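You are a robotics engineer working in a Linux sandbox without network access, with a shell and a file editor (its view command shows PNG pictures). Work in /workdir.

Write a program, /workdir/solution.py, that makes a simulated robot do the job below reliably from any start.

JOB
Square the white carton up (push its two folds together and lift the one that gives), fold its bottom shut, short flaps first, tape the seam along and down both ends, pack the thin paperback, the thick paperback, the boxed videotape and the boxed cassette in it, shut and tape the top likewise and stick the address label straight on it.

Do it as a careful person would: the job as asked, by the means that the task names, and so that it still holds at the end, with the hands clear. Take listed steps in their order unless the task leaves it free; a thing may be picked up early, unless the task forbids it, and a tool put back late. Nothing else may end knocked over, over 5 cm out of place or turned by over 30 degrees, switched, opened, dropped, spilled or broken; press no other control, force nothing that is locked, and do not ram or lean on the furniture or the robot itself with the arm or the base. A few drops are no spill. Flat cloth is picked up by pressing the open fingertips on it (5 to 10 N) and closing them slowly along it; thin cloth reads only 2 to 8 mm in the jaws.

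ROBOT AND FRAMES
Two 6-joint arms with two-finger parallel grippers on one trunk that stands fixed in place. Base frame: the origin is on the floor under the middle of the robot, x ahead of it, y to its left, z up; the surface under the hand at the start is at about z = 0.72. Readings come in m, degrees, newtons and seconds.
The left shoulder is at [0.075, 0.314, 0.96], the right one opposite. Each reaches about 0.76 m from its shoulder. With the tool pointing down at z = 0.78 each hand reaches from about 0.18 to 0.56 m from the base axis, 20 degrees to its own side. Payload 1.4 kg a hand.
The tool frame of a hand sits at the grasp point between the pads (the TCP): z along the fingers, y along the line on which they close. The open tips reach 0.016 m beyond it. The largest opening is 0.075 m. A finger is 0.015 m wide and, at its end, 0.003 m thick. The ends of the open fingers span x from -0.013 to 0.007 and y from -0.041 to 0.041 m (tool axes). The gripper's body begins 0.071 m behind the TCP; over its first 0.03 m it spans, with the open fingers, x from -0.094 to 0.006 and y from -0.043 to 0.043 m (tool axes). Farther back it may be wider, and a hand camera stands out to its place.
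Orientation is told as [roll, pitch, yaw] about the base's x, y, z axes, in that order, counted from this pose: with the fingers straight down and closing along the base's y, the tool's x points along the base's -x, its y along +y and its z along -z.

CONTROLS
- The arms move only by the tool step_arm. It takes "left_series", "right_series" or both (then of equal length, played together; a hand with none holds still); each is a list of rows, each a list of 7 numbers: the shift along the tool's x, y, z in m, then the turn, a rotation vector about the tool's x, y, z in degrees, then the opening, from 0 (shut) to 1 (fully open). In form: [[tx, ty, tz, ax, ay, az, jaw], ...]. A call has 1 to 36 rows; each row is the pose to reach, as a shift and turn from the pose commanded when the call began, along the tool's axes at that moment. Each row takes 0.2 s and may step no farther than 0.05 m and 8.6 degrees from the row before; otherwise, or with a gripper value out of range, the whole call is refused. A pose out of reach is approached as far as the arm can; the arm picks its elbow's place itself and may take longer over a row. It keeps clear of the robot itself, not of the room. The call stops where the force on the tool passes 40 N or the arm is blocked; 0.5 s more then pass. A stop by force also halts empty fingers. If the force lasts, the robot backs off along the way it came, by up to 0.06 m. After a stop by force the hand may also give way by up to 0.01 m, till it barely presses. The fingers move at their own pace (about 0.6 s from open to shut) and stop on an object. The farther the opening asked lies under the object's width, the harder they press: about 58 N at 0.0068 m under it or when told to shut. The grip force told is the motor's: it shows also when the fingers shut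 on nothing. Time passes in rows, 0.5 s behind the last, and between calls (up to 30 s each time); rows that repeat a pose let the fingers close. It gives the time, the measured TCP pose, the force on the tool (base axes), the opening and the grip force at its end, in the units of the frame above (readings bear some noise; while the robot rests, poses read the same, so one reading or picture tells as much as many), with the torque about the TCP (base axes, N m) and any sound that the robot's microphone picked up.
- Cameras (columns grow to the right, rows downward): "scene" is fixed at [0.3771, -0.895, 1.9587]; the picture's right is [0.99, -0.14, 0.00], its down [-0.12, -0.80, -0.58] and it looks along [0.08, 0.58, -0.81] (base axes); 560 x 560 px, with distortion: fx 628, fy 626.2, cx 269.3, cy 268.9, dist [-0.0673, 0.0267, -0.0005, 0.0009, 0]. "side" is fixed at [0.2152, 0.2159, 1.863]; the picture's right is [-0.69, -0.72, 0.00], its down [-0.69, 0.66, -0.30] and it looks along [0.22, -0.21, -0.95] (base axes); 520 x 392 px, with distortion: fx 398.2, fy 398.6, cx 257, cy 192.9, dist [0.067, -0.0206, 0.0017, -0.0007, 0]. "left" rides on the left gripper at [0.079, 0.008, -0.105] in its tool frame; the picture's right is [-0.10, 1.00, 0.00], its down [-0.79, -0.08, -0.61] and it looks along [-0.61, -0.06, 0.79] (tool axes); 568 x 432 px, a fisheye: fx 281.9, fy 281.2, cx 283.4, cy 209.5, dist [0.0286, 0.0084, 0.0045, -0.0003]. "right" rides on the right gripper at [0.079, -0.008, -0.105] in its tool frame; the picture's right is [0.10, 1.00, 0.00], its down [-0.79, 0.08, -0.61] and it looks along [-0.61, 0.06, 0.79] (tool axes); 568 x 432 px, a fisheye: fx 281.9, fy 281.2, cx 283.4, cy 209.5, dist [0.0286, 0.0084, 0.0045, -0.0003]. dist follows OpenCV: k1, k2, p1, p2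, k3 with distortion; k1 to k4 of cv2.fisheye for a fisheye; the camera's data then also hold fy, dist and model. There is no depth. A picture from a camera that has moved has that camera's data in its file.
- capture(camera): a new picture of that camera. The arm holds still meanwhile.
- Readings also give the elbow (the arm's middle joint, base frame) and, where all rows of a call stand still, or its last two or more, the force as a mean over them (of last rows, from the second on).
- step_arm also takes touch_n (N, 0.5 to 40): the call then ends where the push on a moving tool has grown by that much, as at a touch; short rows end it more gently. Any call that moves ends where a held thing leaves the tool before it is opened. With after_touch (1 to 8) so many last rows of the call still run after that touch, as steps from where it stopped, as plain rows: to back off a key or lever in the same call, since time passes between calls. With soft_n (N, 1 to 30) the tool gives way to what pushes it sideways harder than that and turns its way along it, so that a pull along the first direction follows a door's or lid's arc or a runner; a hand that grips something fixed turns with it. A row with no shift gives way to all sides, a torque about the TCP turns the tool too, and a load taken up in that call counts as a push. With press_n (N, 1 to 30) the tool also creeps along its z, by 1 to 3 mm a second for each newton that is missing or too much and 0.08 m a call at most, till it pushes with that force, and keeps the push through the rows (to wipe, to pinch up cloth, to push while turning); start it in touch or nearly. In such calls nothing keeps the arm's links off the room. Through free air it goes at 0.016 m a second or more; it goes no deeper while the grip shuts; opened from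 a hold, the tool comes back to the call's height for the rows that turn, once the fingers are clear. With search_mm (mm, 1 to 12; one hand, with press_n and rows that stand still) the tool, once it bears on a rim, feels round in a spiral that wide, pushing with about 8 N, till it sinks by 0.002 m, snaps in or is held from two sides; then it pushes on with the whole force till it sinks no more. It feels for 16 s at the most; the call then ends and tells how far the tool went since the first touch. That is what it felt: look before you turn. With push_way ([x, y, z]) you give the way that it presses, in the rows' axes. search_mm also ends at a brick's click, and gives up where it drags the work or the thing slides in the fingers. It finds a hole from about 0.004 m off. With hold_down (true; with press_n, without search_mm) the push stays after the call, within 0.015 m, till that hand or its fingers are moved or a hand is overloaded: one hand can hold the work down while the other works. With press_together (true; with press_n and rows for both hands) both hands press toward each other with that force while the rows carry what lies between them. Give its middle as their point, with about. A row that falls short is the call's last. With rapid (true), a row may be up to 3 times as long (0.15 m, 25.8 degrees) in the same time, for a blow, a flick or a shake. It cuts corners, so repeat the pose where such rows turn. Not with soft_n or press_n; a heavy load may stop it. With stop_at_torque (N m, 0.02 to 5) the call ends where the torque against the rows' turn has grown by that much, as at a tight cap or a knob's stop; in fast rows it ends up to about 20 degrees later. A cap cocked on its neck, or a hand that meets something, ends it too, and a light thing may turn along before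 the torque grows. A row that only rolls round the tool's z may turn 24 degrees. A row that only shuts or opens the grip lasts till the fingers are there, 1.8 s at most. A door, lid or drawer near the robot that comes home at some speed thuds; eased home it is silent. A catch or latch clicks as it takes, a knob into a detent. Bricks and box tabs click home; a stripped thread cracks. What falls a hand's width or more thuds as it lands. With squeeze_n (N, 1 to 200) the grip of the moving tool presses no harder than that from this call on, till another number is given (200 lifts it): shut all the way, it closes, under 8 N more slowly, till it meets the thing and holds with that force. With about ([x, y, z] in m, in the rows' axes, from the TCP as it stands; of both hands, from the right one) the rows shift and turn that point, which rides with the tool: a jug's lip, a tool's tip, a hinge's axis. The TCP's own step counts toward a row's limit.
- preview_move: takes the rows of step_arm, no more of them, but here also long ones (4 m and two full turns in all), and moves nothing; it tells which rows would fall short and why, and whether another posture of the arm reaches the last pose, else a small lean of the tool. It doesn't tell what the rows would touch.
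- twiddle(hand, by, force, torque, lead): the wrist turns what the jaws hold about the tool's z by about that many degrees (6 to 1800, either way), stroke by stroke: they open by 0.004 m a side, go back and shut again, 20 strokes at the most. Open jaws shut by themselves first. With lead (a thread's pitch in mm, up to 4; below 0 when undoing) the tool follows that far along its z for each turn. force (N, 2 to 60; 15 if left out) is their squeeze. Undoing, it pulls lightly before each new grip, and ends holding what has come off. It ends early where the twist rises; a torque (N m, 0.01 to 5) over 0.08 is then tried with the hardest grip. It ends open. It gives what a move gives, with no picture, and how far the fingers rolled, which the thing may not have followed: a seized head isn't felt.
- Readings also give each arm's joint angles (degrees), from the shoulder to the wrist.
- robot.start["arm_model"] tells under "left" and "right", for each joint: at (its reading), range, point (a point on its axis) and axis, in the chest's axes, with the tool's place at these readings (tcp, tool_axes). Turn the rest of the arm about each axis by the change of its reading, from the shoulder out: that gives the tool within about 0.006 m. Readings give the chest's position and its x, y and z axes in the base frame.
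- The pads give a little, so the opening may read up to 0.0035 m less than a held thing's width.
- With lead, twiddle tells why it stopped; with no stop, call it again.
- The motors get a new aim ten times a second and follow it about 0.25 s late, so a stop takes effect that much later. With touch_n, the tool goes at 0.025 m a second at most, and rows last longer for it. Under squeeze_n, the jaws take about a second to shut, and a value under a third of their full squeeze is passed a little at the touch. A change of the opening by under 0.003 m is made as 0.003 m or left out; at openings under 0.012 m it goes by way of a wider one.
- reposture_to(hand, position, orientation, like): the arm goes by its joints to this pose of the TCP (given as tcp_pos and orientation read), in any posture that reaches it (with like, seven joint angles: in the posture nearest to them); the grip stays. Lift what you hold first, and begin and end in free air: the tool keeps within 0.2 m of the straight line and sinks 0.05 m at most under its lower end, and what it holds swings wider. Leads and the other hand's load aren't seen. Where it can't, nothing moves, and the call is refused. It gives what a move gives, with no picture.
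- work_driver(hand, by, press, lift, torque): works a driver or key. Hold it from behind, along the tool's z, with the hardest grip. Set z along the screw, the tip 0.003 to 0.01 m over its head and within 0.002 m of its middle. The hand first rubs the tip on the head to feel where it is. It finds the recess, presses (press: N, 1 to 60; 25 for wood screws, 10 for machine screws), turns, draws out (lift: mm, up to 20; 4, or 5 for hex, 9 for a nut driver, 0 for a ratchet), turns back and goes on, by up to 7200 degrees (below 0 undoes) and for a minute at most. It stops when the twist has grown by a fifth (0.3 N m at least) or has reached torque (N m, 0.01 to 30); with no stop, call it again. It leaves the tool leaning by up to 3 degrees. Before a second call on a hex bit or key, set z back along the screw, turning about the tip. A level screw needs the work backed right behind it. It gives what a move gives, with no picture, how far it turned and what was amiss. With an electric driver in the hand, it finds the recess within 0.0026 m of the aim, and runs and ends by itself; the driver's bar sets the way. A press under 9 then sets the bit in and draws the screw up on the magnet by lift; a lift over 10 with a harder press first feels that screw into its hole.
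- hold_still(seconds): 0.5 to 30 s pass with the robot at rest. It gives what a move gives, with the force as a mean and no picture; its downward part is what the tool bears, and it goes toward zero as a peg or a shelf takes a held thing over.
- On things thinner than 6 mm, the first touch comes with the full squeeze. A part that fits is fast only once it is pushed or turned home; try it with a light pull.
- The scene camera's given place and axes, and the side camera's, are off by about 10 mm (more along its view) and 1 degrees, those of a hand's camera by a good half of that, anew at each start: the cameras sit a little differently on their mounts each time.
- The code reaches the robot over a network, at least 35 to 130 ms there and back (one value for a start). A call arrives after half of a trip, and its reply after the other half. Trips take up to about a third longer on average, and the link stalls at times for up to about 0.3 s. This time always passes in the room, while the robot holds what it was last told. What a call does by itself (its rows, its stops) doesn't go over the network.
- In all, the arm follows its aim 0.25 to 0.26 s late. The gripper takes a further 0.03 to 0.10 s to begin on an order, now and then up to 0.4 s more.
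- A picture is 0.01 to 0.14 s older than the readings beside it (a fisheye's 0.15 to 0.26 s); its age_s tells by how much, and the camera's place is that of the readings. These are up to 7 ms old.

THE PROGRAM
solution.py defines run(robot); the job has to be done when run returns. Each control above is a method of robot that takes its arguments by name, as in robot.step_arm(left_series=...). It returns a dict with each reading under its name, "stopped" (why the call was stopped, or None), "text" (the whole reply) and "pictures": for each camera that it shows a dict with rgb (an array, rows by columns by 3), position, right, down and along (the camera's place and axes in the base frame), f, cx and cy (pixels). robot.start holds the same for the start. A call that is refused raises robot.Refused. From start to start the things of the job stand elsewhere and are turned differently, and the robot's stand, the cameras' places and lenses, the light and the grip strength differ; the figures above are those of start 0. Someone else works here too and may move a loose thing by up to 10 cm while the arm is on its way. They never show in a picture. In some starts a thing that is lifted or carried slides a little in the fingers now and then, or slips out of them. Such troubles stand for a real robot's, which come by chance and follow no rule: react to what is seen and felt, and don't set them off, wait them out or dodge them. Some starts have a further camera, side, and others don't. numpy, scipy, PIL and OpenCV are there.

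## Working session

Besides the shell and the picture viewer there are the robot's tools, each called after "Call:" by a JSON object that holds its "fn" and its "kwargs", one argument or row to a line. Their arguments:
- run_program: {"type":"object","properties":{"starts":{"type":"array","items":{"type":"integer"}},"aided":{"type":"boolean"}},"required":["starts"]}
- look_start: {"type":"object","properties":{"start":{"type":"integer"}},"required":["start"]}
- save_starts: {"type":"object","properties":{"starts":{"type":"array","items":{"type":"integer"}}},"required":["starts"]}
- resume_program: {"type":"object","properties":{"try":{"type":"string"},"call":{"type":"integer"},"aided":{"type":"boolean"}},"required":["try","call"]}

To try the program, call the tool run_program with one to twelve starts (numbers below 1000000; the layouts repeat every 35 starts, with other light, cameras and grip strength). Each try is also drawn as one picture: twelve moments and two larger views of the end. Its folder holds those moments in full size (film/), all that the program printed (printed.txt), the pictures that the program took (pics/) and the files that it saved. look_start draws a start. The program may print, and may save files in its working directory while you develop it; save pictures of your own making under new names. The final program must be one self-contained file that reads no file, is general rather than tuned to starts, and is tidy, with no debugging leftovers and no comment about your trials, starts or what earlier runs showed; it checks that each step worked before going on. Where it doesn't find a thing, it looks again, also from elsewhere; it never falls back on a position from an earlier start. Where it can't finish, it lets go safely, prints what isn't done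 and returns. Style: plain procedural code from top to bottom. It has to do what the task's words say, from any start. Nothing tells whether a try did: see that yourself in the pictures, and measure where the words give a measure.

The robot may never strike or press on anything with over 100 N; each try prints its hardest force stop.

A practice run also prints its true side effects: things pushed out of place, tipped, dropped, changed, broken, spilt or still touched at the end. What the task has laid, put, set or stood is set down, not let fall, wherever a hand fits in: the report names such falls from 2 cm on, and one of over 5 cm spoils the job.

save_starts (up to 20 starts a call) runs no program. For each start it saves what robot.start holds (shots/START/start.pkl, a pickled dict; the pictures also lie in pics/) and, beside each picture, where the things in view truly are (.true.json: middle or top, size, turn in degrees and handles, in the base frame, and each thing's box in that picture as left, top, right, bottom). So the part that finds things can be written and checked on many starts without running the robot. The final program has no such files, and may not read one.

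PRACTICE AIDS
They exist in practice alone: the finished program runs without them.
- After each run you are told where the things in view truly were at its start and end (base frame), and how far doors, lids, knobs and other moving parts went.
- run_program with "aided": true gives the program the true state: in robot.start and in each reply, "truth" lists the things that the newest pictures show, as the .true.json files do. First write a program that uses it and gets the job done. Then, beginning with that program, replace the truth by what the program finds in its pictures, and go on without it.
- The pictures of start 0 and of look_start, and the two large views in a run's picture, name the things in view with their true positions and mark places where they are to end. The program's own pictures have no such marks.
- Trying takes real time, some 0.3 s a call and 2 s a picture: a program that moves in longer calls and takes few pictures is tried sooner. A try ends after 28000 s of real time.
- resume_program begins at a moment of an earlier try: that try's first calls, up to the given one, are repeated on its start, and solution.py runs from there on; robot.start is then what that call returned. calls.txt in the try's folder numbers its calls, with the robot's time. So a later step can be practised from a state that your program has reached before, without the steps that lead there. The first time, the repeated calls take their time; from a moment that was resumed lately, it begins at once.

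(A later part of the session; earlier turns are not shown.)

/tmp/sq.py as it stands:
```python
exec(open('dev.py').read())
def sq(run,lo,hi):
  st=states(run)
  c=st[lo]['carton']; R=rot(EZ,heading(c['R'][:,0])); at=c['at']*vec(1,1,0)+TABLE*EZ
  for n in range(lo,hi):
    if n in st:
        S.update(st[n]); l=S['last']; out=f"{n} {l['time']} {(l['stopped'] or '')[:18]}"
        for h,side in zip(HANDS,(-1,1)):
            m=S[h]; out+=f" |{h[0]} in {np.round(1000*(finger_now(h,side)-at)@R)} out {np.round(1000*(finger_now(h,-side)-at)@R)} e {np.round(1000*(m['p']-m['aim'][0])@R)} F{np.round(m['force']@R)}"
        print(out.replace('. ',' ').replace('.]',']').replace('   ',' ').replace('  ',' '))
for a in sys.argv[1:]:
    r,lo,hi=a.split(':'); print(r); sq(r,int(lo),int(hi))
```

```bash
cd /workdir && cat src/move.py && cat src/main.py && cat sq.py
```

```text
# ---------------------------------------------------------------- moving

def note(r):
    """Keeps a reply, and where the hands truly are."""
    S["last"] = r
    for h in HANDS:
        m = S[h]
        m["read"] = np.array(r[h + "_joint angles"])[JOINTS]
        m["width"], m["force"] = r[h + "_width"], np.array(r[h + "_wrist_force"])
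        m["lag"] = m.get("sent", m["read"]) - m["read"]
        place(h)
    return r


def place(h):
    m = S[h]
    m["q"] = m["read"] + m["offset"] + droop(h, m["read"]) - FLEX / SOFT * m["lag"]
    m["p"], m["R"] = forward(h, m["q"])[:2]


def stay(h):
    """Follows the robot when it makes the pose that it has reached its command."""
    m = S[h]
    m["sent"] = m["read"]
    m["aim"] = forward(h, m["read"] + m["offset"] + droop(h, m["read"]))[:2]


def renew(h):
    """Makes the pose that a hand has reached its command, so that the command is known again."""
    r = S["last"]
    try:
        r = S["robot"].reposture_to(hand=h, position=r[h + "_tcp_pos"], orientation=r[h + "_orientation"], like=r[h + "_joint angles"])
    except S["robot"].Refused:
        return
    stay(h)
    note(r)
    S[h]["unsure"] = False


def begin(robot):
    S["robot"] = robot
    S["room"] = {"table": [box((0.6, 0, TABLE - 0.05), (0.75, 2, 0.1))], "trunk": [box((-0.035, 0, 0.665), (0.41, 0.92, 0.41))]}
    S["fixed"] = [name for name in robot.start["pictures"] if name not in HANDS]
    S.update({name: {} for name in S["fixed"]})
    load_arms(robot.start)
    note(robot.start)
    for h in HANDS:
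        stay(h)
        S[h].update(jaw=min(1.0, S[h]["width"] / 0.075), load=[], weight=None, unsure=False)


def blend(a, b, t):
    return a[0] + t * (b[0] - a[0]), a[1] @ Rotation.from_rotvec(t * Rotation.from_matrix(a[1].T @ b[1]).as_rotvec()).as_matrix()


def within_reach(h, p, R, margin=4.0):
    """The axes R, rolled and pitched as little as needed for the arm to reach p."""
    q, room = solve(h, p, R)
    if room >= margin:
        return R
    low, high = S[h]["range"][5] + S[h]["offset"][5]
    q[5] = np.clip(q[5], low + margin, high - margin)
    R = forward(h, q)[1]
    pitches = np.arange(-70, 71)
    across = unit(np.cross(EZ, p - S[h]["shoulder"]))
    choices = Rotation.from_rotvec(np.radians(pitches)[:, None] * across).as_matrix() @ R
    return choices[np.argmax(np.minimum(solve(h, p, choices)[1], margin) - 0.1 * np.abs(pitches))]


def play(tracks, **options):
    """Runs rows of true (position, axes, jaw) for one or both hands."""
    for k in range(0, len(next(iter(tracks.values()))), 36):
        series = {}
        for h, track in tracks.items():
            m = S[h]
            p0, R0 = forward(h, m["sent"])[:2]
            series[h + "_series"] = []
            for p, R, m["jaw"] in track[k:k + 36]:
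                q = solve(h, p, R)[0]
                m["sent"], m["aim"] = q - m["offset"] - droop(h, q), (p, R)
                if m["weight"]:
                    m["sent"] = m["sent"] + give(h, q, m["weight"][0] * EZ, p + R @ m["weight"][1])
                p, R = forward(h, m["sent"])[:2]
                series[h + "_series"].append(np.r_[R0.T @ (p - p0), rotvec(R0.T @ R), m["jaw"]].tolist())
        r = S["robot"].step_arm(**series, **options)
        if not r["stopped"] and "out of reach" in r["text"]:
            r["stopped"] = "out of reach"
        for h in (HANDS if "passed its limit" in r["stopped"] else tracks) if r["stopped"] else ():
            S[h]["read"] = np.array(r[h + "_joint angles"])[JOINTS]
            stay(h)
        note(r)
        for h in HANDS:
            S[h]["unsure"] |= bool(r["stopped"]) and "passed its limit" not in r["stopped"]
            if S[h]["load"] and (S[h]["width"] < 0.008 or f"({h} hand): the held thing left" in (r["stopped"] or "")):
                S[h].update(load=[], weight=None)
                raise Dropped(f"the {h} hand lost what it held")
        if r["stopped"]:
            done = k + int(re.search(r"row (\d+)|$", r["stopped"])[1] or 36)
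            if "left the tool" in r["stopped"] and done < len(track):
                return go(**{h: track[done:] for h, track in tracks.items()}, **options)
            break
    return r


def rows(ways, step, turn):
    """Cuts lists of way points, one list for each hand, into rows that are short enough."""
    now = {h: (*S[h]["aim"], S[h]["jaw"]) for h in ways}
    tracks = {h: [] for h in ways}
    for k in range(max(len(w) for w in ways.values())):
        to = {}
        for h, w in ways.items():
            given = (tuple(w[k]) + (None, None))[:3] if k < len(w) else (None, None, None)
            to[h] = tuple(old if new is None else new for old, new in zip(now[h], given))
        n = max(max(1, math.ceil(np.linalg.norm(to[h][0] - now[h][0]) / step - 1e-6),
                    math.ceil(np.linalg.norm(rotvec(now[h][1].T @ to[h][1])) / turn - 1e-6)) for h in ways)
        for h in ways:
            tracks[h] += [(*blend(now[h], to[h], (i + 1) / n), to[h][2]) for i in range(n)]
        now = to
    return tracks


def go(left=None, right=None, step=0.03, turn=7.0, rest=0, **options):
    """Moves through lists of way points (position, axes, jaw); None keeps a part as it is."""
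    ways = {h: w if isinstance(w, list) else [w] for h, w in (("left", left), ("right", right)) if w is not None}
    tracks = {h: [(p, within_reach(h, p, R), jaw) for p, R, jaw in track] for h, track in rows(ways, step, turn).items()}
    return play({h: track + track[-1:] * rest for h, track in rows(tracks, 0.047, 8.1).items()}, **options)


def other(h):
    return HANDS[1 - HANDS.index(h)]


def obstacles(*without):
    return [b for name, boxes in S["room"].items() if name not in without for b in boxes]


def route(h, goal, margin=0.025):
    """Way points to a pose along straight lines of the joints, with a detour where something is in the way."""
    jaw, boxes = max(S[h]["jaw"], goal[2]), obstacles()
    fellow = arm_balls(other(h), *S[other(h)]["aim"], S[other(h)]["jaw"])[::2]

    def clearance(q):
        balls = arm_balls(h, *forward(h, q)[:2], jaw, q)
        return min(gap(balls, boxes), between(balls[::2], fellow) - 0.02)

    def joints(p, R, up=0.0, back=0.0):
        p = p + up * EZ + back * unit((S[h]["shoulder"] - p) * vec(1, 1, 0))
        low, high = S[h]["range"].T + S[h]["offset"]
        return np.clip(solve(h, p, within_reach(h, p, R, 8))[0], low + 5, high - 5)

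    a, b = S[h]["aim"], (goal[0], within_reach(h, *goal[:2]))
    qa, qb = solve(h, *a)[0], solve(h, *b)[0]
    ca, cb = min(margin, clearance(qa)), min(margin, clearance(qb))
    detours = [[]]
    for up, back in ((0.04, 0), (0.08, 0), (0.08, 0.06), (0.13, 0.03), (0.13, 0.1), (0.2, 0.06), (0.2, 0.14), (0.27, 0.1)):
        ua, ub = joints(*a, up, back * 0.5), joints(*b, up, back * 0.5)
        detours += [[ub], [ua], [ua, ub], [ua, joints(*blend(a, b, 0.5), up * 1.3, back), ub]]
    best = (-1.0, None)
    for via in detours:
        stops = [qa] + via + [qb]
        path = np.vstack([np.linspace(p, q, 2 + int(np.abs(q - p).max() / 5))[1:] for p, q in zip(stops, stops[1:])])
        worst = 0.0
        for i in np.random.default_rng(0).permutation(len(path)):
            need = min(margin, ca + 0.0006 * np.abs(path[i] - qa).max(), cb + 0.0006 * np.abs(path[i] - qb).max())
            worst = min(worst, clearance(path[i]) - need)
            if worst < best[0]:
                break
        if worst > best[0]:
            best = (worst, path)
        if worst > -0.002:
            break
    return [forward(h, q)[:2] + (goal[2],) for q in best[1][:-1]] + [b + (goal[2],)]


def travel(h, goal, **options):
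    return go(**{h: route(h, goal)}, step=0.045, turn=8.0, **options)


def finger(p, R, jaw, side=0):
    """The way point that puts the outer corner of one finger's end (side 1 or -1), or the point between both, at p."""
    return np.asarray(p) - R @ vec(0.001, side * (jaw * 0.0375 + 0.0023), 0.016), R, jaw


def finger_now(h, side=0):
    return S[h]["p"] + S[h]["R"] @ vec(0.001, side * (S[h]["width"] / 2 + 0.0023), 0.016)


def moved(way, shift, jaw=None):
    return way[0] + shift, way[1], way[2] if jaw is None else jaw


def ease(h, ways, *without):
    """How well a hand can take way points: the least of its room in the joints (3 mm a degree) and its gap to things."""
    least, boxes = 1.0, obstacles(*without)
    for p, R, jaw in ways:
        q, room = solve(h, p, R)
        if room < 0:
            return room / 1000
        least = min(least, room / 300, gap(arm_balls(h, p, R, jaw, q), boxes))
    return least


def leaning(h, way, force, at=None):
    """The way point to command so that the hand stays at `way` while it pushes with `force` at the point `at`."""
    p, R = way[:2]
    q = solve(h, p, within_reach(h, p, R))[0]
    p0, R0 = forward(h, q)[:2]
    p1, R1 = forward(h, q + give(h, q, force, p + R @ FINGER_END if at is None else at))[:2]
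    return (p + p1 - p0, R1 @ R0.T @ R) + tuple(way[2:])


def settle(most=0.025, times=2, **ways):
    """Commands beyond way points by what the soft arms lack, till the fingertips are there; after overshooting, by less."""
    lacked, gain = dict.fromkeys(ways, np.zeros(3)), dict.fromkeys(ways, 0.9)
    for _ in range(times):
        moves = {}
        for h, (p, R, jaw) in ways.items():
            lack = p + R @ FINGER_END - S[h]["p"] - S[h]["R"] @ FINGER_END
            gain[h] *= 0.5 if lack @ lacked[h] < -0.4 * lacked[h] @ lacked[h] else 1
            beyond, lacked[h] = S[h]["aim"][0] + gain[h] * lack - p, lack
            if np.linalg.norm(lack) > 0.0025:
                moves[h] = (p + beyond * min(1.0, most / np.linalg.norm(beyond)), S[h]["aim"][1], jaw)
        if not moves or S["last"]["stopped"]:
            return
        go(**moves, step=0.003)


def reach_to(h, way, times=3, step=0.015):
    """Goes to a way point from near by, commanding beyond it by what the hand lacks."""
    m = S[h]
    lack = m["aim"][0] - m["p"] + (m["aim"][1] - m["R"]) @ FINGER_END
    go(**{h: moved(way, lack * vec(0.8, 0.8, 0))}, step=step, rest=1)
    settle(times=times, **{h: way})


def let_go(h, jaw, *shifts):
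    """Opens a hand where it is, and draws it away."""
    S[h].update(load=[], weight=None)
    p, R = S[h]["aim"]
    go(**{h: [(p, R)] + [(p, R, jaw)] * 3 + [(p + shift,) for shift in shifts]}, step=0.02)


def withdraw():
    """Lets the hands go slack and lifts them off whatever they touch."""
    for h in HANDS:
        go(**{h: (S[h]["p"], S[h]["R"])}, step=0.02)
        if not S[h]["load"]:
            let_go(h, min(1.0, S[h]["width"] / 0.075 + 0.25), 0.03 * (EZ - S[h]["R"][:, 2]))


def search(merit, starts, spread, tries=120):
    """The numbers near one of the starts that have the most merit, and that merit."""
    dice = np.random.default_rng(1)
    best = sorted(((merit(vec(*x)), vec(*x)) for x in starts), key=lambda b: -b[0])[:3]
    for k in range(tries):
        i = k % len(best) if k < 0.6 * tries else int(np.argmax([b[0] for b in best]))
        x = best[i][1] + dice.normal(size=len(spread)) * spread * (1.1 - k / tries) * (dice.random(len(spread)) < 0.7)
        best[i] = max(best[i], (merit(x), x), key=lambda b: b[0])
    return max(best, key=lambda b: b[0])[::-1]


# ---------------------------------------------------------------- the job

def shut_and_tape(end, depth):
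    return [(f"crease the near {end} flap", crease_near_flap), (f"fold the short {end} flaps", lambda: fold_three_flaps(depth)),
            (f"fold the long {end} flaps", crease_long_flaps), (f"tape the {end}", tape_seam)]


STEPS = [("find the things", find_things), ("square the carton up", square_up), ("stand the carton bottom up", stand_up),
         *shut_and_tape("bottom", 0.024), ("lay the carton down", lay_down), ("stand the carton on its bottom", stand_up),
         *[(f"pack the {name}", pack_next) for name in ITEMS], *shut_and_tape("top", 0.012),
         ("put the tape gun back", return_gun), ("stick the label on", stick_label)]


def attempt(step):
    """Does a step, and begins it anew as long as that may help."""
    for tries_left in (3, 2, 1, 0):
        try:
            return step()
        except Again as why:
            log("   AGAIN", why)
            if not tries_left:
                raise
            withdraw()


def give_up():
    """Sets down what the hands hold, and takes them clear."""
    for step in (withdraw, return_item, lambda: "gun's place" in S and return_gun(), lambda: aside(*HANDS)):
        try:
            step()
        except (Trouble, S["robot"].Refused) as why:
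            print(f"While letting go: {why}.")


def run(robot):
    begin(robot)
    for k, (name, step) in enumerate(STEPS):
        if skip(k): continue
        try:
            attempt(step)
        except (Trouble, robot.Refused) as why:
            log("   TROUBLE", why)
            print(f"Stopped: {why}. Not done: {', '.join(name for name, _ in STEPS[k:])}.")
            return give_up()
        passed(k, name)
    print("The carton is packed, taped and labelled.")
exec(open('/workdir/dev.py').read())
def trace(run,lo,hi):
    T=states(run); print('==',run)
    for n in range(lo,hi+1):
        if n not in T: continue
        S.clear(); S.update(T[n]); at,yaw=flat_spot(); R=rot(EZ,yaw); out=f"{n}"
        if n==lo: print('at',at,yaw)
        if n>lo and T[n]['last']['time']==T[n-1]['last']['time']: continue
        for h,side in (('left',-1),('right',1)):
            m=S[h]; aim=m['aim'][0]+m['aim'][1]@vec(0.001,side*(m['jaw']*0.0375+0.0023),0.016)
            f=lambda v:' '.join(f"{x:.0f}" for x in v)
            out+=f" | {f(1000*(finger_now(h,side)-at)@R)} o{1000*(finger_now(h,-side)-at)[2]:.0f} aim {f(1000*(aim-at)@R)} r {f(rotvec(m['R']@m['aim'][1].T)@R)} F {f(m['force']@R)} w{1000*m['width']:.0f}"
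        print(out,'STOP' if S['last']['stopped'] else '')
    print('q',np.round(S['left']['q']),np.round(S['right']['q']))
if __name__=='__main__':
    for a in sys.argv[1:]:
        run,lo,hi=a.split(':'); trace(run,int(lo),int(hi))
```

```bash
cd /workdir && python3 final.py && wc solution.py && cat final.py | head -60
```

```text
unused: [] debug left: set()
2193 lines
  2192  13911 100741 solution.py
"""builds the tidy solution.py: the sources without the debugging statements"""
import ast,re,sys
DEBUG=set("log show snap tt tg ti tl check mark report align passed".split())
text="".join(open(f'src/{n}.py').read() for n in open('src/ORDER').read().split()+['main'])
text=text.replace("        if skip(k): continue\n","")
lines=text.split("\n"); cuts=[]
for node in ast.walk(ast.parse(text)):
    if isinstance(node,ast.Expr) and isinstance(node.value,ast.Call) and getattr(node.value.func,'id','') in DEBUG:
        assert node.lineno==node.end_lineno, node.lineno
        cuts.append((node.lineno-1,node.col_offset,node.end_col_offset))
for i,a,b in sorted(cuts,reverse=True):
    l=lines[i]; head,tail=l[:a],l[b:]
    if head.strip(): lines[i]=head.rstrip().rstrip(';')+tail
    else: lines[i]=head+tail.lstrip('; ') if tail.strip() else None
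text="\n".join(l for l in lines if l is not None)
text=re.sub(r"except Again as why:\n(\s+)if not","except Again:\n\\1if not",text)
tree=ast.parse(text)
used={n.id for n in ast.walk(tree) if isinstance(n,ast.Name) and isinstance(n.ctx,ast.Load)}
print("unused:",[n.name for n in tree.body if isinstance(n,(ast.FunctionDef,ast.ClassDef)) and n.name not in used and n.name!='run'], "debug left:",used&(DEBUG|{'truth','skip','mine'}))
head=open('src/head.txt').read()
open('solution.py','w').write(head+text)
print(len((head+text).split("\n")),"lines")
```

Call:
{"fn": "run_program", "kwargs": {
  "starts": [63,64]
}}

```text
start 63: the program ran to its end; ended at 703 s after 435 calls; force stops 0; side effects: none; picture: runs/101_start63/film.png
truly, at the start (base frame, m): white carton middle [0.436, 0.114, 0.722], turned -90.0 degrees; thin paperback middle [0.569, 0.502, 0.782], turned -121.0 degrees; white carton inside top [0.379, 0.115, 0.798], turned -90.0 degrees; thick paperback middle [0.54, 0.454, 0.783], turned -121.0 degrees; boxed videotape middle [0.509, 0.403, 0.78], turned -121.0 degrees; boxed cassette middle [0.482, 0.358, 0.763], turned -121.0 degrees; address label middle [0.468, -0.427, 0.803], turned -84.0 degrees; label feeder middle [0.494, -0.425, 0.765], turned -84.0 degrees; taping board middle [0.525, -0.353, 0.724], turned -84.0 degrees; blue tape gun middle [0.516, -0.279, 0.757], turned 8.0 degrees; white carton right bottom flap middle [0.337, -0.07, 0.724], turned to -0.0 degrees (shut 90.0, open 0.0); white carton right wall middle [0.435, -0.071, 0.724], turned to 2.0 degrees (shut 90.0, open 0.0); white carton back bottom flap middle [0.333, -0.035, 0.731], turned to 0.0 degrees (shut 90.0, open 0.0); white carton back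 wall middle [0.435, -0.036, 0.731], turned to 178.0 degrees (shut 90.0, open 0.0)
truly, at the end (base frame, m): white carton middle [0.632, 0.181, 0.722], turned -92.0 degrees; thin paperback middle [0.569, 0.502, 0.782], turned -119.0 degrees; white carton inside top [0.575, 0.183, 0.798], turned -92.0 degrees; thick paperback middle [0.54, 0.454, 0.783], turned -119.0 degrees; boxed videotape middle [0.505, 0.406, 0.78], turned -118.0 degrees; boxed cassette middle [0.482, 0.358, 0.763], turned -119.0 degrees; address label middle [0.468, -0.427, 0.803], turned -84.0 degrees; blue tape gun middle [0.516, -0.279, 0.757], turned 8.0 degrees; white carton left bottom flap middle [0.536, 0.22, 0.728], turned to 0.1 degrees (shut 90.0, open 0.0); white carton front bottom flap middle [0.531, 0.185, 0.722], turned to 0.1 degrees (shut 90.0, open 0.0); label feeder middle [0.494, -0.425, 0.765], turned -84.0 degrees; taping board middle [0.525, -0.353, 0.724], turned -84.0 degrees; white carton back bottom flap middle [0.526, 0.035, 0.731], turned to 0.2 degrees (shut 90.0, open 0.0); white carton right bottom flap middle [0.529, -0.001, 0.724], turned to -0.0 degrees (shut 90.0, open 0.0); order rack middle [0.526, 0.43, 0.735], turned -121.0 degrees; white carton left wall middle [0.633, 0.217, 0.728], turned to 2.0 degrees (shut 90.0, open 0.0)
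truly, parts that move: white carton right bottom flap turns from 90 (shut) to 0 (open) degrees: -0 at the start, -0.1 to -0 on the way, -0 at the end; white carton right wall turns from 90 (shut) to 0 (open) degrees: 2 at the start, 2 to 2 on the way, 2 at the end; white carton back bottom flap turns from 90 (shut) to 0 (open) degrees: 0 at the start, 0 to 0.2 on the way, 0.2 at the end; white carton back wall turns from 90 (shut) to 0 (open) degrees: 178 at the start, 178 to 178 on the way, 178 at the end; white carton right top flap turns from 90 (shut) to 0 (open) degrees: -0 at the start, -0 to -0 on the way, -0 at the end; white carton front bottom flap turns from 90 (shut) to 0 (open) degrees: 0 at the start, 0 to 0.1 on the way, 0.1 at the end; white carton left bottom flap turns from 90 (shut) to 0 (open) degrees: 0 at the start, 0 to 0.1 on the way, 0.1 at the end; white carton left wall turns from 90 (shut) to 0 (open) degrees: 2 at the start, 2 to 2 on the way, 2 at the end
Stopped: the carton is not squared up. Not done: square the carton up, stand the carton bottom up, crease the near bottom flap, fold the short bottom flaps, fold the long bottom flaps, tape the bottom, lay the carton down, stand the carton on its bottom, pack the thin paperback, pack the thick paperback, pack the boxed videotape, pack the boxed cassette, crease the near top flap, fold the short top flaps, fold the long top flaps, tape the top, put the tape gun back, stick the label on.

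start 64: the program ran to its end; ended at 1088 s after 713 calls; force stops 0; side effects: none; picture: runs/101_start64/film.png
truly, at the start (base frame, m): white carton middle [0.435, 0.138, 0.722], turned -62.0 degrees; thin paperback middle [0.309, 0.381, 0.782], turned 11.0 degrees; white carton inside top [0.385, 0.112, 0.798], turned -62.0 degrees; thick paperback middle [0.364, 0.392, 0.783], turned 11.0 degrees; boxed videotape middle [0.422, 0.403, 0.78], turned 11.0 degrees; boxed cassette middle [0.474, 0.413, 0.763], turned 11.0 degrees; address label middle [0.391, -0.41, 0.803], turned -90.0 degrees; label feeder middle [0.417, -0.41, 0.765], turned -90.0 degrees; order rack middle [0.391, 0.397, 0.735], turned 11.0 degrees; taping board middle [0.456, -0.342, 0.724], turned -90.0 degrees; blue tape gun middle [0.455, -0.268, 0.757], turned 2.0 degrees; white carton left wall middle [0.419, 0.169, 0.728], turned to 2.0 degrees (shut 90.0, open 0.0); white carton left bottom flap middle [0.333, 0.124, 0.728], turned to 0.0 degrees (shut 90.0, open 0.0); white carton left top flap middle [0.505, 0.215, 0.728], turned to 0.0 degrees (shut 90.0, open 0.0); white carton front bottom flap middle [0.346, 0.091, 0.722], turned to 0.0 degrees (shut 90.0, open 0.0); white carton front top flap middle [0.525, 0.186, 0.722], turned to 0.0 degrees (shut 90.0, open 0.0)
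truly, at the end (base frame, m): white carton middle [0.481, -0.053, 0.785], turned -95.0 degrees; address label middle [0.381, -0.043, 0.85], turned -5.0 degrees; white carton right top flap middle [0.397, -0.12, 0.844], turned to 89.9 degrees (shut 90.0, open 0.0); white carton back top flap middle [0.366, -0.043, 0.848], turned to 90.2 degrees (shut 90.0, open 0.0); white carton right wall middle [0.394, -0.158, 0.785], turned to 89.7 degrees (shut 90.0, open 0.0); white carton left top flap middle [0.411, 0.027, 0.844], turned to 89.9 degrees (shut 90.0, open 0.0); white carton front top flap middle [0.443, -0.049, 0.848], turned to 90.1 degrees (shut 90.0, open 0.0); white carton back wall middle [0.328, -0.04, 0.785], turned to 90.3 degrees (shut 90.0, open 0.0); white carton left wall middle [0.414, 0.065, 0.785], turned to 89.7 degrees (shut 90.0, open 0.0); blue tape gun middle [0.454, -0.27, 0.757], turned 0.0 degrees; label feeder middle [0.417, -0.41, 0.765], turned -90.0 degrees; taping board middle [0.456, -0.342, 0.724], turned -90.0 degrees; order rack middle [0.391, 0.397, 0.735], turned 11.0 degrees
truly, parts that move: white carton left wall turns from 90 (shut) to 0 (open) degrees: 2 at the start, 2 to 135 on the way, 89.7 at the end; white carton left bottom flap turns from 90 (shut) to 0 (open) degrees: 0 at the start, -2.9 to 104.3 on the way, 89.7 at the end; white carton left top flap turns from 90 (shut) to 0 (open) degrees: 0 at the start, -1.5 to 94.1 on the way, 89.9 at the end; white carton front bottom flap turns from 90 (shut) to 0 (open) degrees: 0 at the start, -3.2 to 90.3 on the way, 90 at the end; white carton front top flap turns from 90 (shut) to 0 (open) degrees: 0 at the start, -13.5 to 90.3 on the way, 90.1 at the end; white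 carton right bottom flap turns from 90 (shut) to 0 (open) degrees: -0 at the start, -0.5 to 114.4 on the way, 89.7 at the end; white carton back bottom flap turns from 90 (shut) to 0 (open) degrees: 0 at the start, -10.1 to 90.3 on the way, 90 at the end; white carton back wall turns from 90 (shut) to 0 (open) degrees: 178 at the start, 45 to 178 on the way, 90.3 at the end
The carton is packed, taped and labelled.
```

```bash
cd /workdir && cp solution.py fallback_101.py && ./mk.sh src/main.py && cat src/dbg.py && cat mk.sh
```

```text
# ---------------------------------------------------------------- debugging
import pickle as _pickle, base64 as _b64, zlib as _zlib
np.set_printoptions(precision=4, suppress=True, linewidth=200)
_shots = [0]
_RESUME = None


def log(*a):
    a = [round(float(x), 4) if isinstance(x, (float, np.floating)) else x for x in a]
    with open("log.txt", "a") as f:
        print(*a, file=f)


def show(tag, hands=HANDS):
    r = S["last"]
    out = f"[{tag}] t={r.get('time')} {(r.get('stopped') or '')[:70]}"
    for h in hands:
        m = S[h]
        out += f"\n   {h[0]} p={m['p']} err={np.round((m['p'] - m['aim'][0]) * 1000)} rerr={np.round(rotvec(m['R'] @ m['aim'][1].T))} F={m['force']} w={m['width']} q={np.round(m['q'])}"
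    log(out)


def snap(*names):
    return [look(n) for n in names or S["fixed"] if n in S]


def truth():
    return S["truth"]


def tt(tag=""):
    out = f"   T {tag} t={S['last'].get('time')}:"
    parts = []
    for n, t in truth().items():
        if not t.get("fresh"):
            continue
        if n == "white carton":
            out += f" C{t['centre']} yaw {t['yaw']} tilt {t['tilt']};"
        elif "now" in t:
            w = n.split()
            parts.append(f"{w[3][0]}{w[2][0]}={t['now']:g}")
    log(out, " ".join(sorted(parts)))


class _Proxy:
    def __init__(self, robot, n):
        self._r, self.n, self.start, self.Refused = robot, n, robot.start, robot.Refused

    def __getattr__(self, name):
        f = getattr(self._r, name)

        def call(**kw):
            _save()
            r = f(**kw)
            self.n += 1
            _seen(r)
            if r.get("stopped") and "as much as was asked" not in r["stopped"]:
                log("   !! call", self.n, name, r["stopped"][:150])
            if "sound" in r.get("text", "") or "heard" in r.get("text", ""):
                log("   ~~ call", self.n, [l for l in r["text"].split("\n") if "sound" in l or "heard" in l])
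            return r
        return call


def _seen(r):
    for t in S.setdefault("truth", {}).values():
        t["fresh"] = False
    for t in r.get("truth") or []:
        S["truth"][t["name"]] = dict(t, fresh=True)


_saved = set()
def _save(force=False):
    if S["robot"].n in _saved and not force:
        return
    _saved.add(S["robot"].n)
    st = {k: v for k, v in S.items() if k not in ("robot", "cams")}
    st["last"] = {k: v for k, v in st["last"].items() if k != "pictures"}
    with open("states.pkl", "ab") as f:
        _pickle.dump((S["robot"].n, st), f)


_play = play
def play(tracks, **options):
    _save()
    return _play(tracks, **options)


def mark(name):
    _save(True)
    log("#### mark", name, "call", S["robot"].n, "t", S["last"].get("time"))


_begin = begin
def begin(robot):
    if _RESUME:
        states = _pickle.loads(_zlib.decompress(_b64.b64decode(_RESUME)))
        key = lambda r: np.r_[r["left_joint angles"], r["right_joint angles"], r["time"]]
        n, st = min(states, key=lambda s: np.abs(key(s[1]["last"]) - key(robot.start)).sum())
        S.update(st)
        S["room"]["trunk"] = [box((-0.035, 0, 0.665), (0.41, 0.92, 0.41))]
        for h in HANDS:
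            S[h] = {**dict(load=[], weight=None, unsure=False), **S[h]}
        S["robot"] = _Proxy(robot, n)
        note(robot.start if "left_joint angles" in robot.start else S["last"])
    else:
        _begin(_Proxy(robot, 0))
    _seen(robot.start)
    return S["robot"]


_look = look
def look(h):
    cam = _look(h)
    ok, jpg = cv2.imencode(".png", cam["rgb"])
    _pickle.dump(dict(cam=dict(cam, rgb=jpg), truth=S.get("truth"), n=S["robot"].n, state={k: v for k, v in S.items() if k not in ('robot', 'last', 'truth', 'cams')}), open(f"look_{S['robot'].n:04d}_{h}.pkl", "wb"))
    return cam


def align():
    """the rigid 2-D map from the true frame to mine"""
    T = truth()
    if "address label" not in T:
        return
    a = [T["address label"]["centre"], T["blue tape gun"]["handles"][0], (vec(*T["thin paperback"]["centre"]) + T["boxed cassette"]["centre"]) / 2]
    a, b = np.array(a)[:, :2], np.array([S["label"][0], S["gun"][0], S["rack"][0]])[:, :2]
    R = square((b - b.mean(0)).T @ (a - a.mean(0)))
    S["frame"] = (R, b.mean(0) - R @ a.mean(0))


def mine(p):
    R, t = S.get("frame", (np.eye(2), 0))
    return np.r_[R @ np.array(p[:2]) + t, p[2]]


def check(tag, hands=()):
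    """the standing carton's estimate against the truth"""
    c, T = S["carton"], truth()
    out = f"   [{tag}] t={S['last'].get('time')} n={S['robot'].n} at {np.round(c['at'] * 1000)} az {heading(c['R'][:, 0]):.1f} sh {c['shear']:.0f} fl {np.round(c['flaps'][0])} seen {c.get('seen', 0):.2f}"
    t = T.get("white carton")
    if t and t["fresh"]:
        R, _ = S.get("frame", (np.eye(2), 0))
        w = mine(t["centre"]); k = 1 if (w - c["at"]) @ c["R"][:, 1] > 0 else 3
        mid, _, o = wall(c, k)
        out += f" | err {np.round(1000 * (mid + o * CARD / 2 - w) @ c['R'])} {wrapped(heading(c['R'][:, 0]) - t['yaw'] - heading(R[:, 0]), 180):.1f} tilt {t['tilt']}"
    end = "top" if not S["racked"] else "bottom"
    out += " | " + " ".join(f"{n.split()[2][0]}{t['now']:.0f}" for n, t in sorted(T.items()) if t["fresh"] and (end + " flap" in n or "left wall" in n))
    log(out)
    for h in hands:
        top = c["at"] + HIGH / 2 * c["R"][:, 2]
        log("       ", h[0], "tip", np.round(1000 * (finger_now(h) - top) @ c["R"]), "err", np.round(1000 * (S[h]["p"] - S[h]["aim"][0]) @ c["R"]),
            "rerr", np.round(rotvec(S[h]["R"] @ S[h]["aim"][1].T) @ c["R"]), "F", np.round(S[h]["force"] @ c["R"]), "w", S[h]["width"])


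def true_grip():
    """the hand's pose in the gun's frame, from the truth"""
    g, r = truth()["blue tape gun"], S["right"]
    h = mine(g["handles"][0]); u = unit(mine(g["centre"]) - h)
    y = r["R"][:, 1] * np.sign(S["grip"][1][1, 1]); y = unit(y - u * (y @ u))
    Rg = np.column_stack([u, y, np.cross(u, y)]) @ rot(EZ, -math.degrees(math.atan2(0.018, 0.0925)))
    return Rg.T @ (r["p"] - h), Rg.T @ r["R"]


def tg(tag):
    g = truth().get("blue tape gun")
    if not g or not g["fresh"]:
        return log("   G", tag, "unseen", "w", S["right"]["width"])
    G, mineG = true_grip(), S["grip"]
    log("   G", tag, "n", S["robot"].n, "handle", np.round(1000 * mine(g["handles"][0])), g["yaw"], g["tilt"], "w", S["right"]["width"], "grip", np.round(1000 * mineG[0]), "true", np.round(1000 * G[0]),
        "rot", np.round(rotvec(G[1] @ mineG[1].T), 1), "err", np.round(1000 * (S["right"]["p"] - S["right"]["aim"][0])), "q", np.round(S["right"]["q"]))


def report(step):
    if S["robot"].start.get("truth") or truth():
        snap("side" if "side" in S else "scene")
    g = S["grip"]; a = roller_now(); R = S["carton"]["R"]
    if "blue tape gun" in truth():
        S["grip"] = true_grip()
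    b = roller_now(); X = (S["right"]["R"] @ S["grip"][1].T)[:, 0]; S["grip"] = g
    t = truth().get("white carton"); err = ""
    if t and t["fresh"]:
        c = S["carton"]; w = mine(t["centre"]); mid, _, o = wall(c, 1 if (w - c["at"]) @ R[:, 1] > 0 else 3)
        err = np.round(1000 * (w - mid - o * CARD / 2) @ R), t["yaw"]
    log("   R", S["robot"].n, np.round(vec(*step) * (1000, 1000, 1, 1, 1)), "is", np.round(1000 * a), np.round(1000 * b), "beta", round(heading((-X[2], -X @ R[:, 0]))), "trim", np.round(S["trim"] * 1000), "carton", *err)


def ti(tag, names=ITEMS, rel=False):
    """the items' true places"""
    out = f"   I {tag} n={S['robot'].n}:"
    for n in names:
        t = truth().get(n)
        if t and t["fresh"]:
            p = mine(t["centre"])
            if rel:
                out += f" {n.split()[rel - 1][:5]} {np.round(1000 * (p - rim_at(0, 0, -HIGH + CARD)) @ S['carton']['R'])} y{wrapped(t['yaw'] - heading(S['carton']['R'][:, 0]), 180):.0f} t{t['tilt']}"
            else:
                out += f" {np.round(1000 * p)} y{t['yaw']} t{t['tilt']}"
    log(out)


def tl(rel=0):
    t = truth().get("address label")
    if not t or not t["fresh"]:
        return log("   A unseen")
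    p = mine(t["centre"]); c = S["carton"]
    log("   A", S["robot"].n, np.round(1000 * ((p - rim_at(0, 0, CARD)) @ c["R"] if rel else p)), "yaw", wrapped(t["yaw"] + 90 - rel * heading(c["R"][:, 0]), 180), "tilt", t["tilt"], t["size"], t.get("foot_top_z"), {k: v for k, v in t.items() if k not in "name centre size yaw tilt foot_top_z fresh".split()})


def skip(k):
    return k < len(S.setdefault("done", []))


def passed(k, name):
    S["done"].append(name)
    if k == 0:
        align()
    mark(name)
#!/bin/bash
# usage: [RES="run:call run:call"] mk.sh exp/file.py   (sources listed in src/ORDER)
f=$1; shift
cat $(sed 's#.*#src/&.py#' src/ORDER) src/dbg.py > solution.py
if [ -n "$RES" ]; then python3 - >> solution.py <<P
import pickle,glob,base64,zlib
out=[]
for item in "$RES".split():
    run,call=item.split(':')
    d=(glob.glob('runs/'+run) or glob.glob('runs/'+run+'_*'))[0]; best=None
    with open(d+'/states.pkl','rb') as f:
        while True:
            try: n,st=pickle.load(f)
            except EOFError: break
            if n==int(call) and not best: best=(n,st)
    assert best, item
    out.append(best)
print('_RESUME = "%s"'%base64.b64encode(zlib.compress(pickle.dumps(out))).decode())
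P
fi
cat $f >> solution.py
python3 -c "import ast;ast.parse(open('solution.py').read())"
```

View /workdir/runs/101_start63/film.png

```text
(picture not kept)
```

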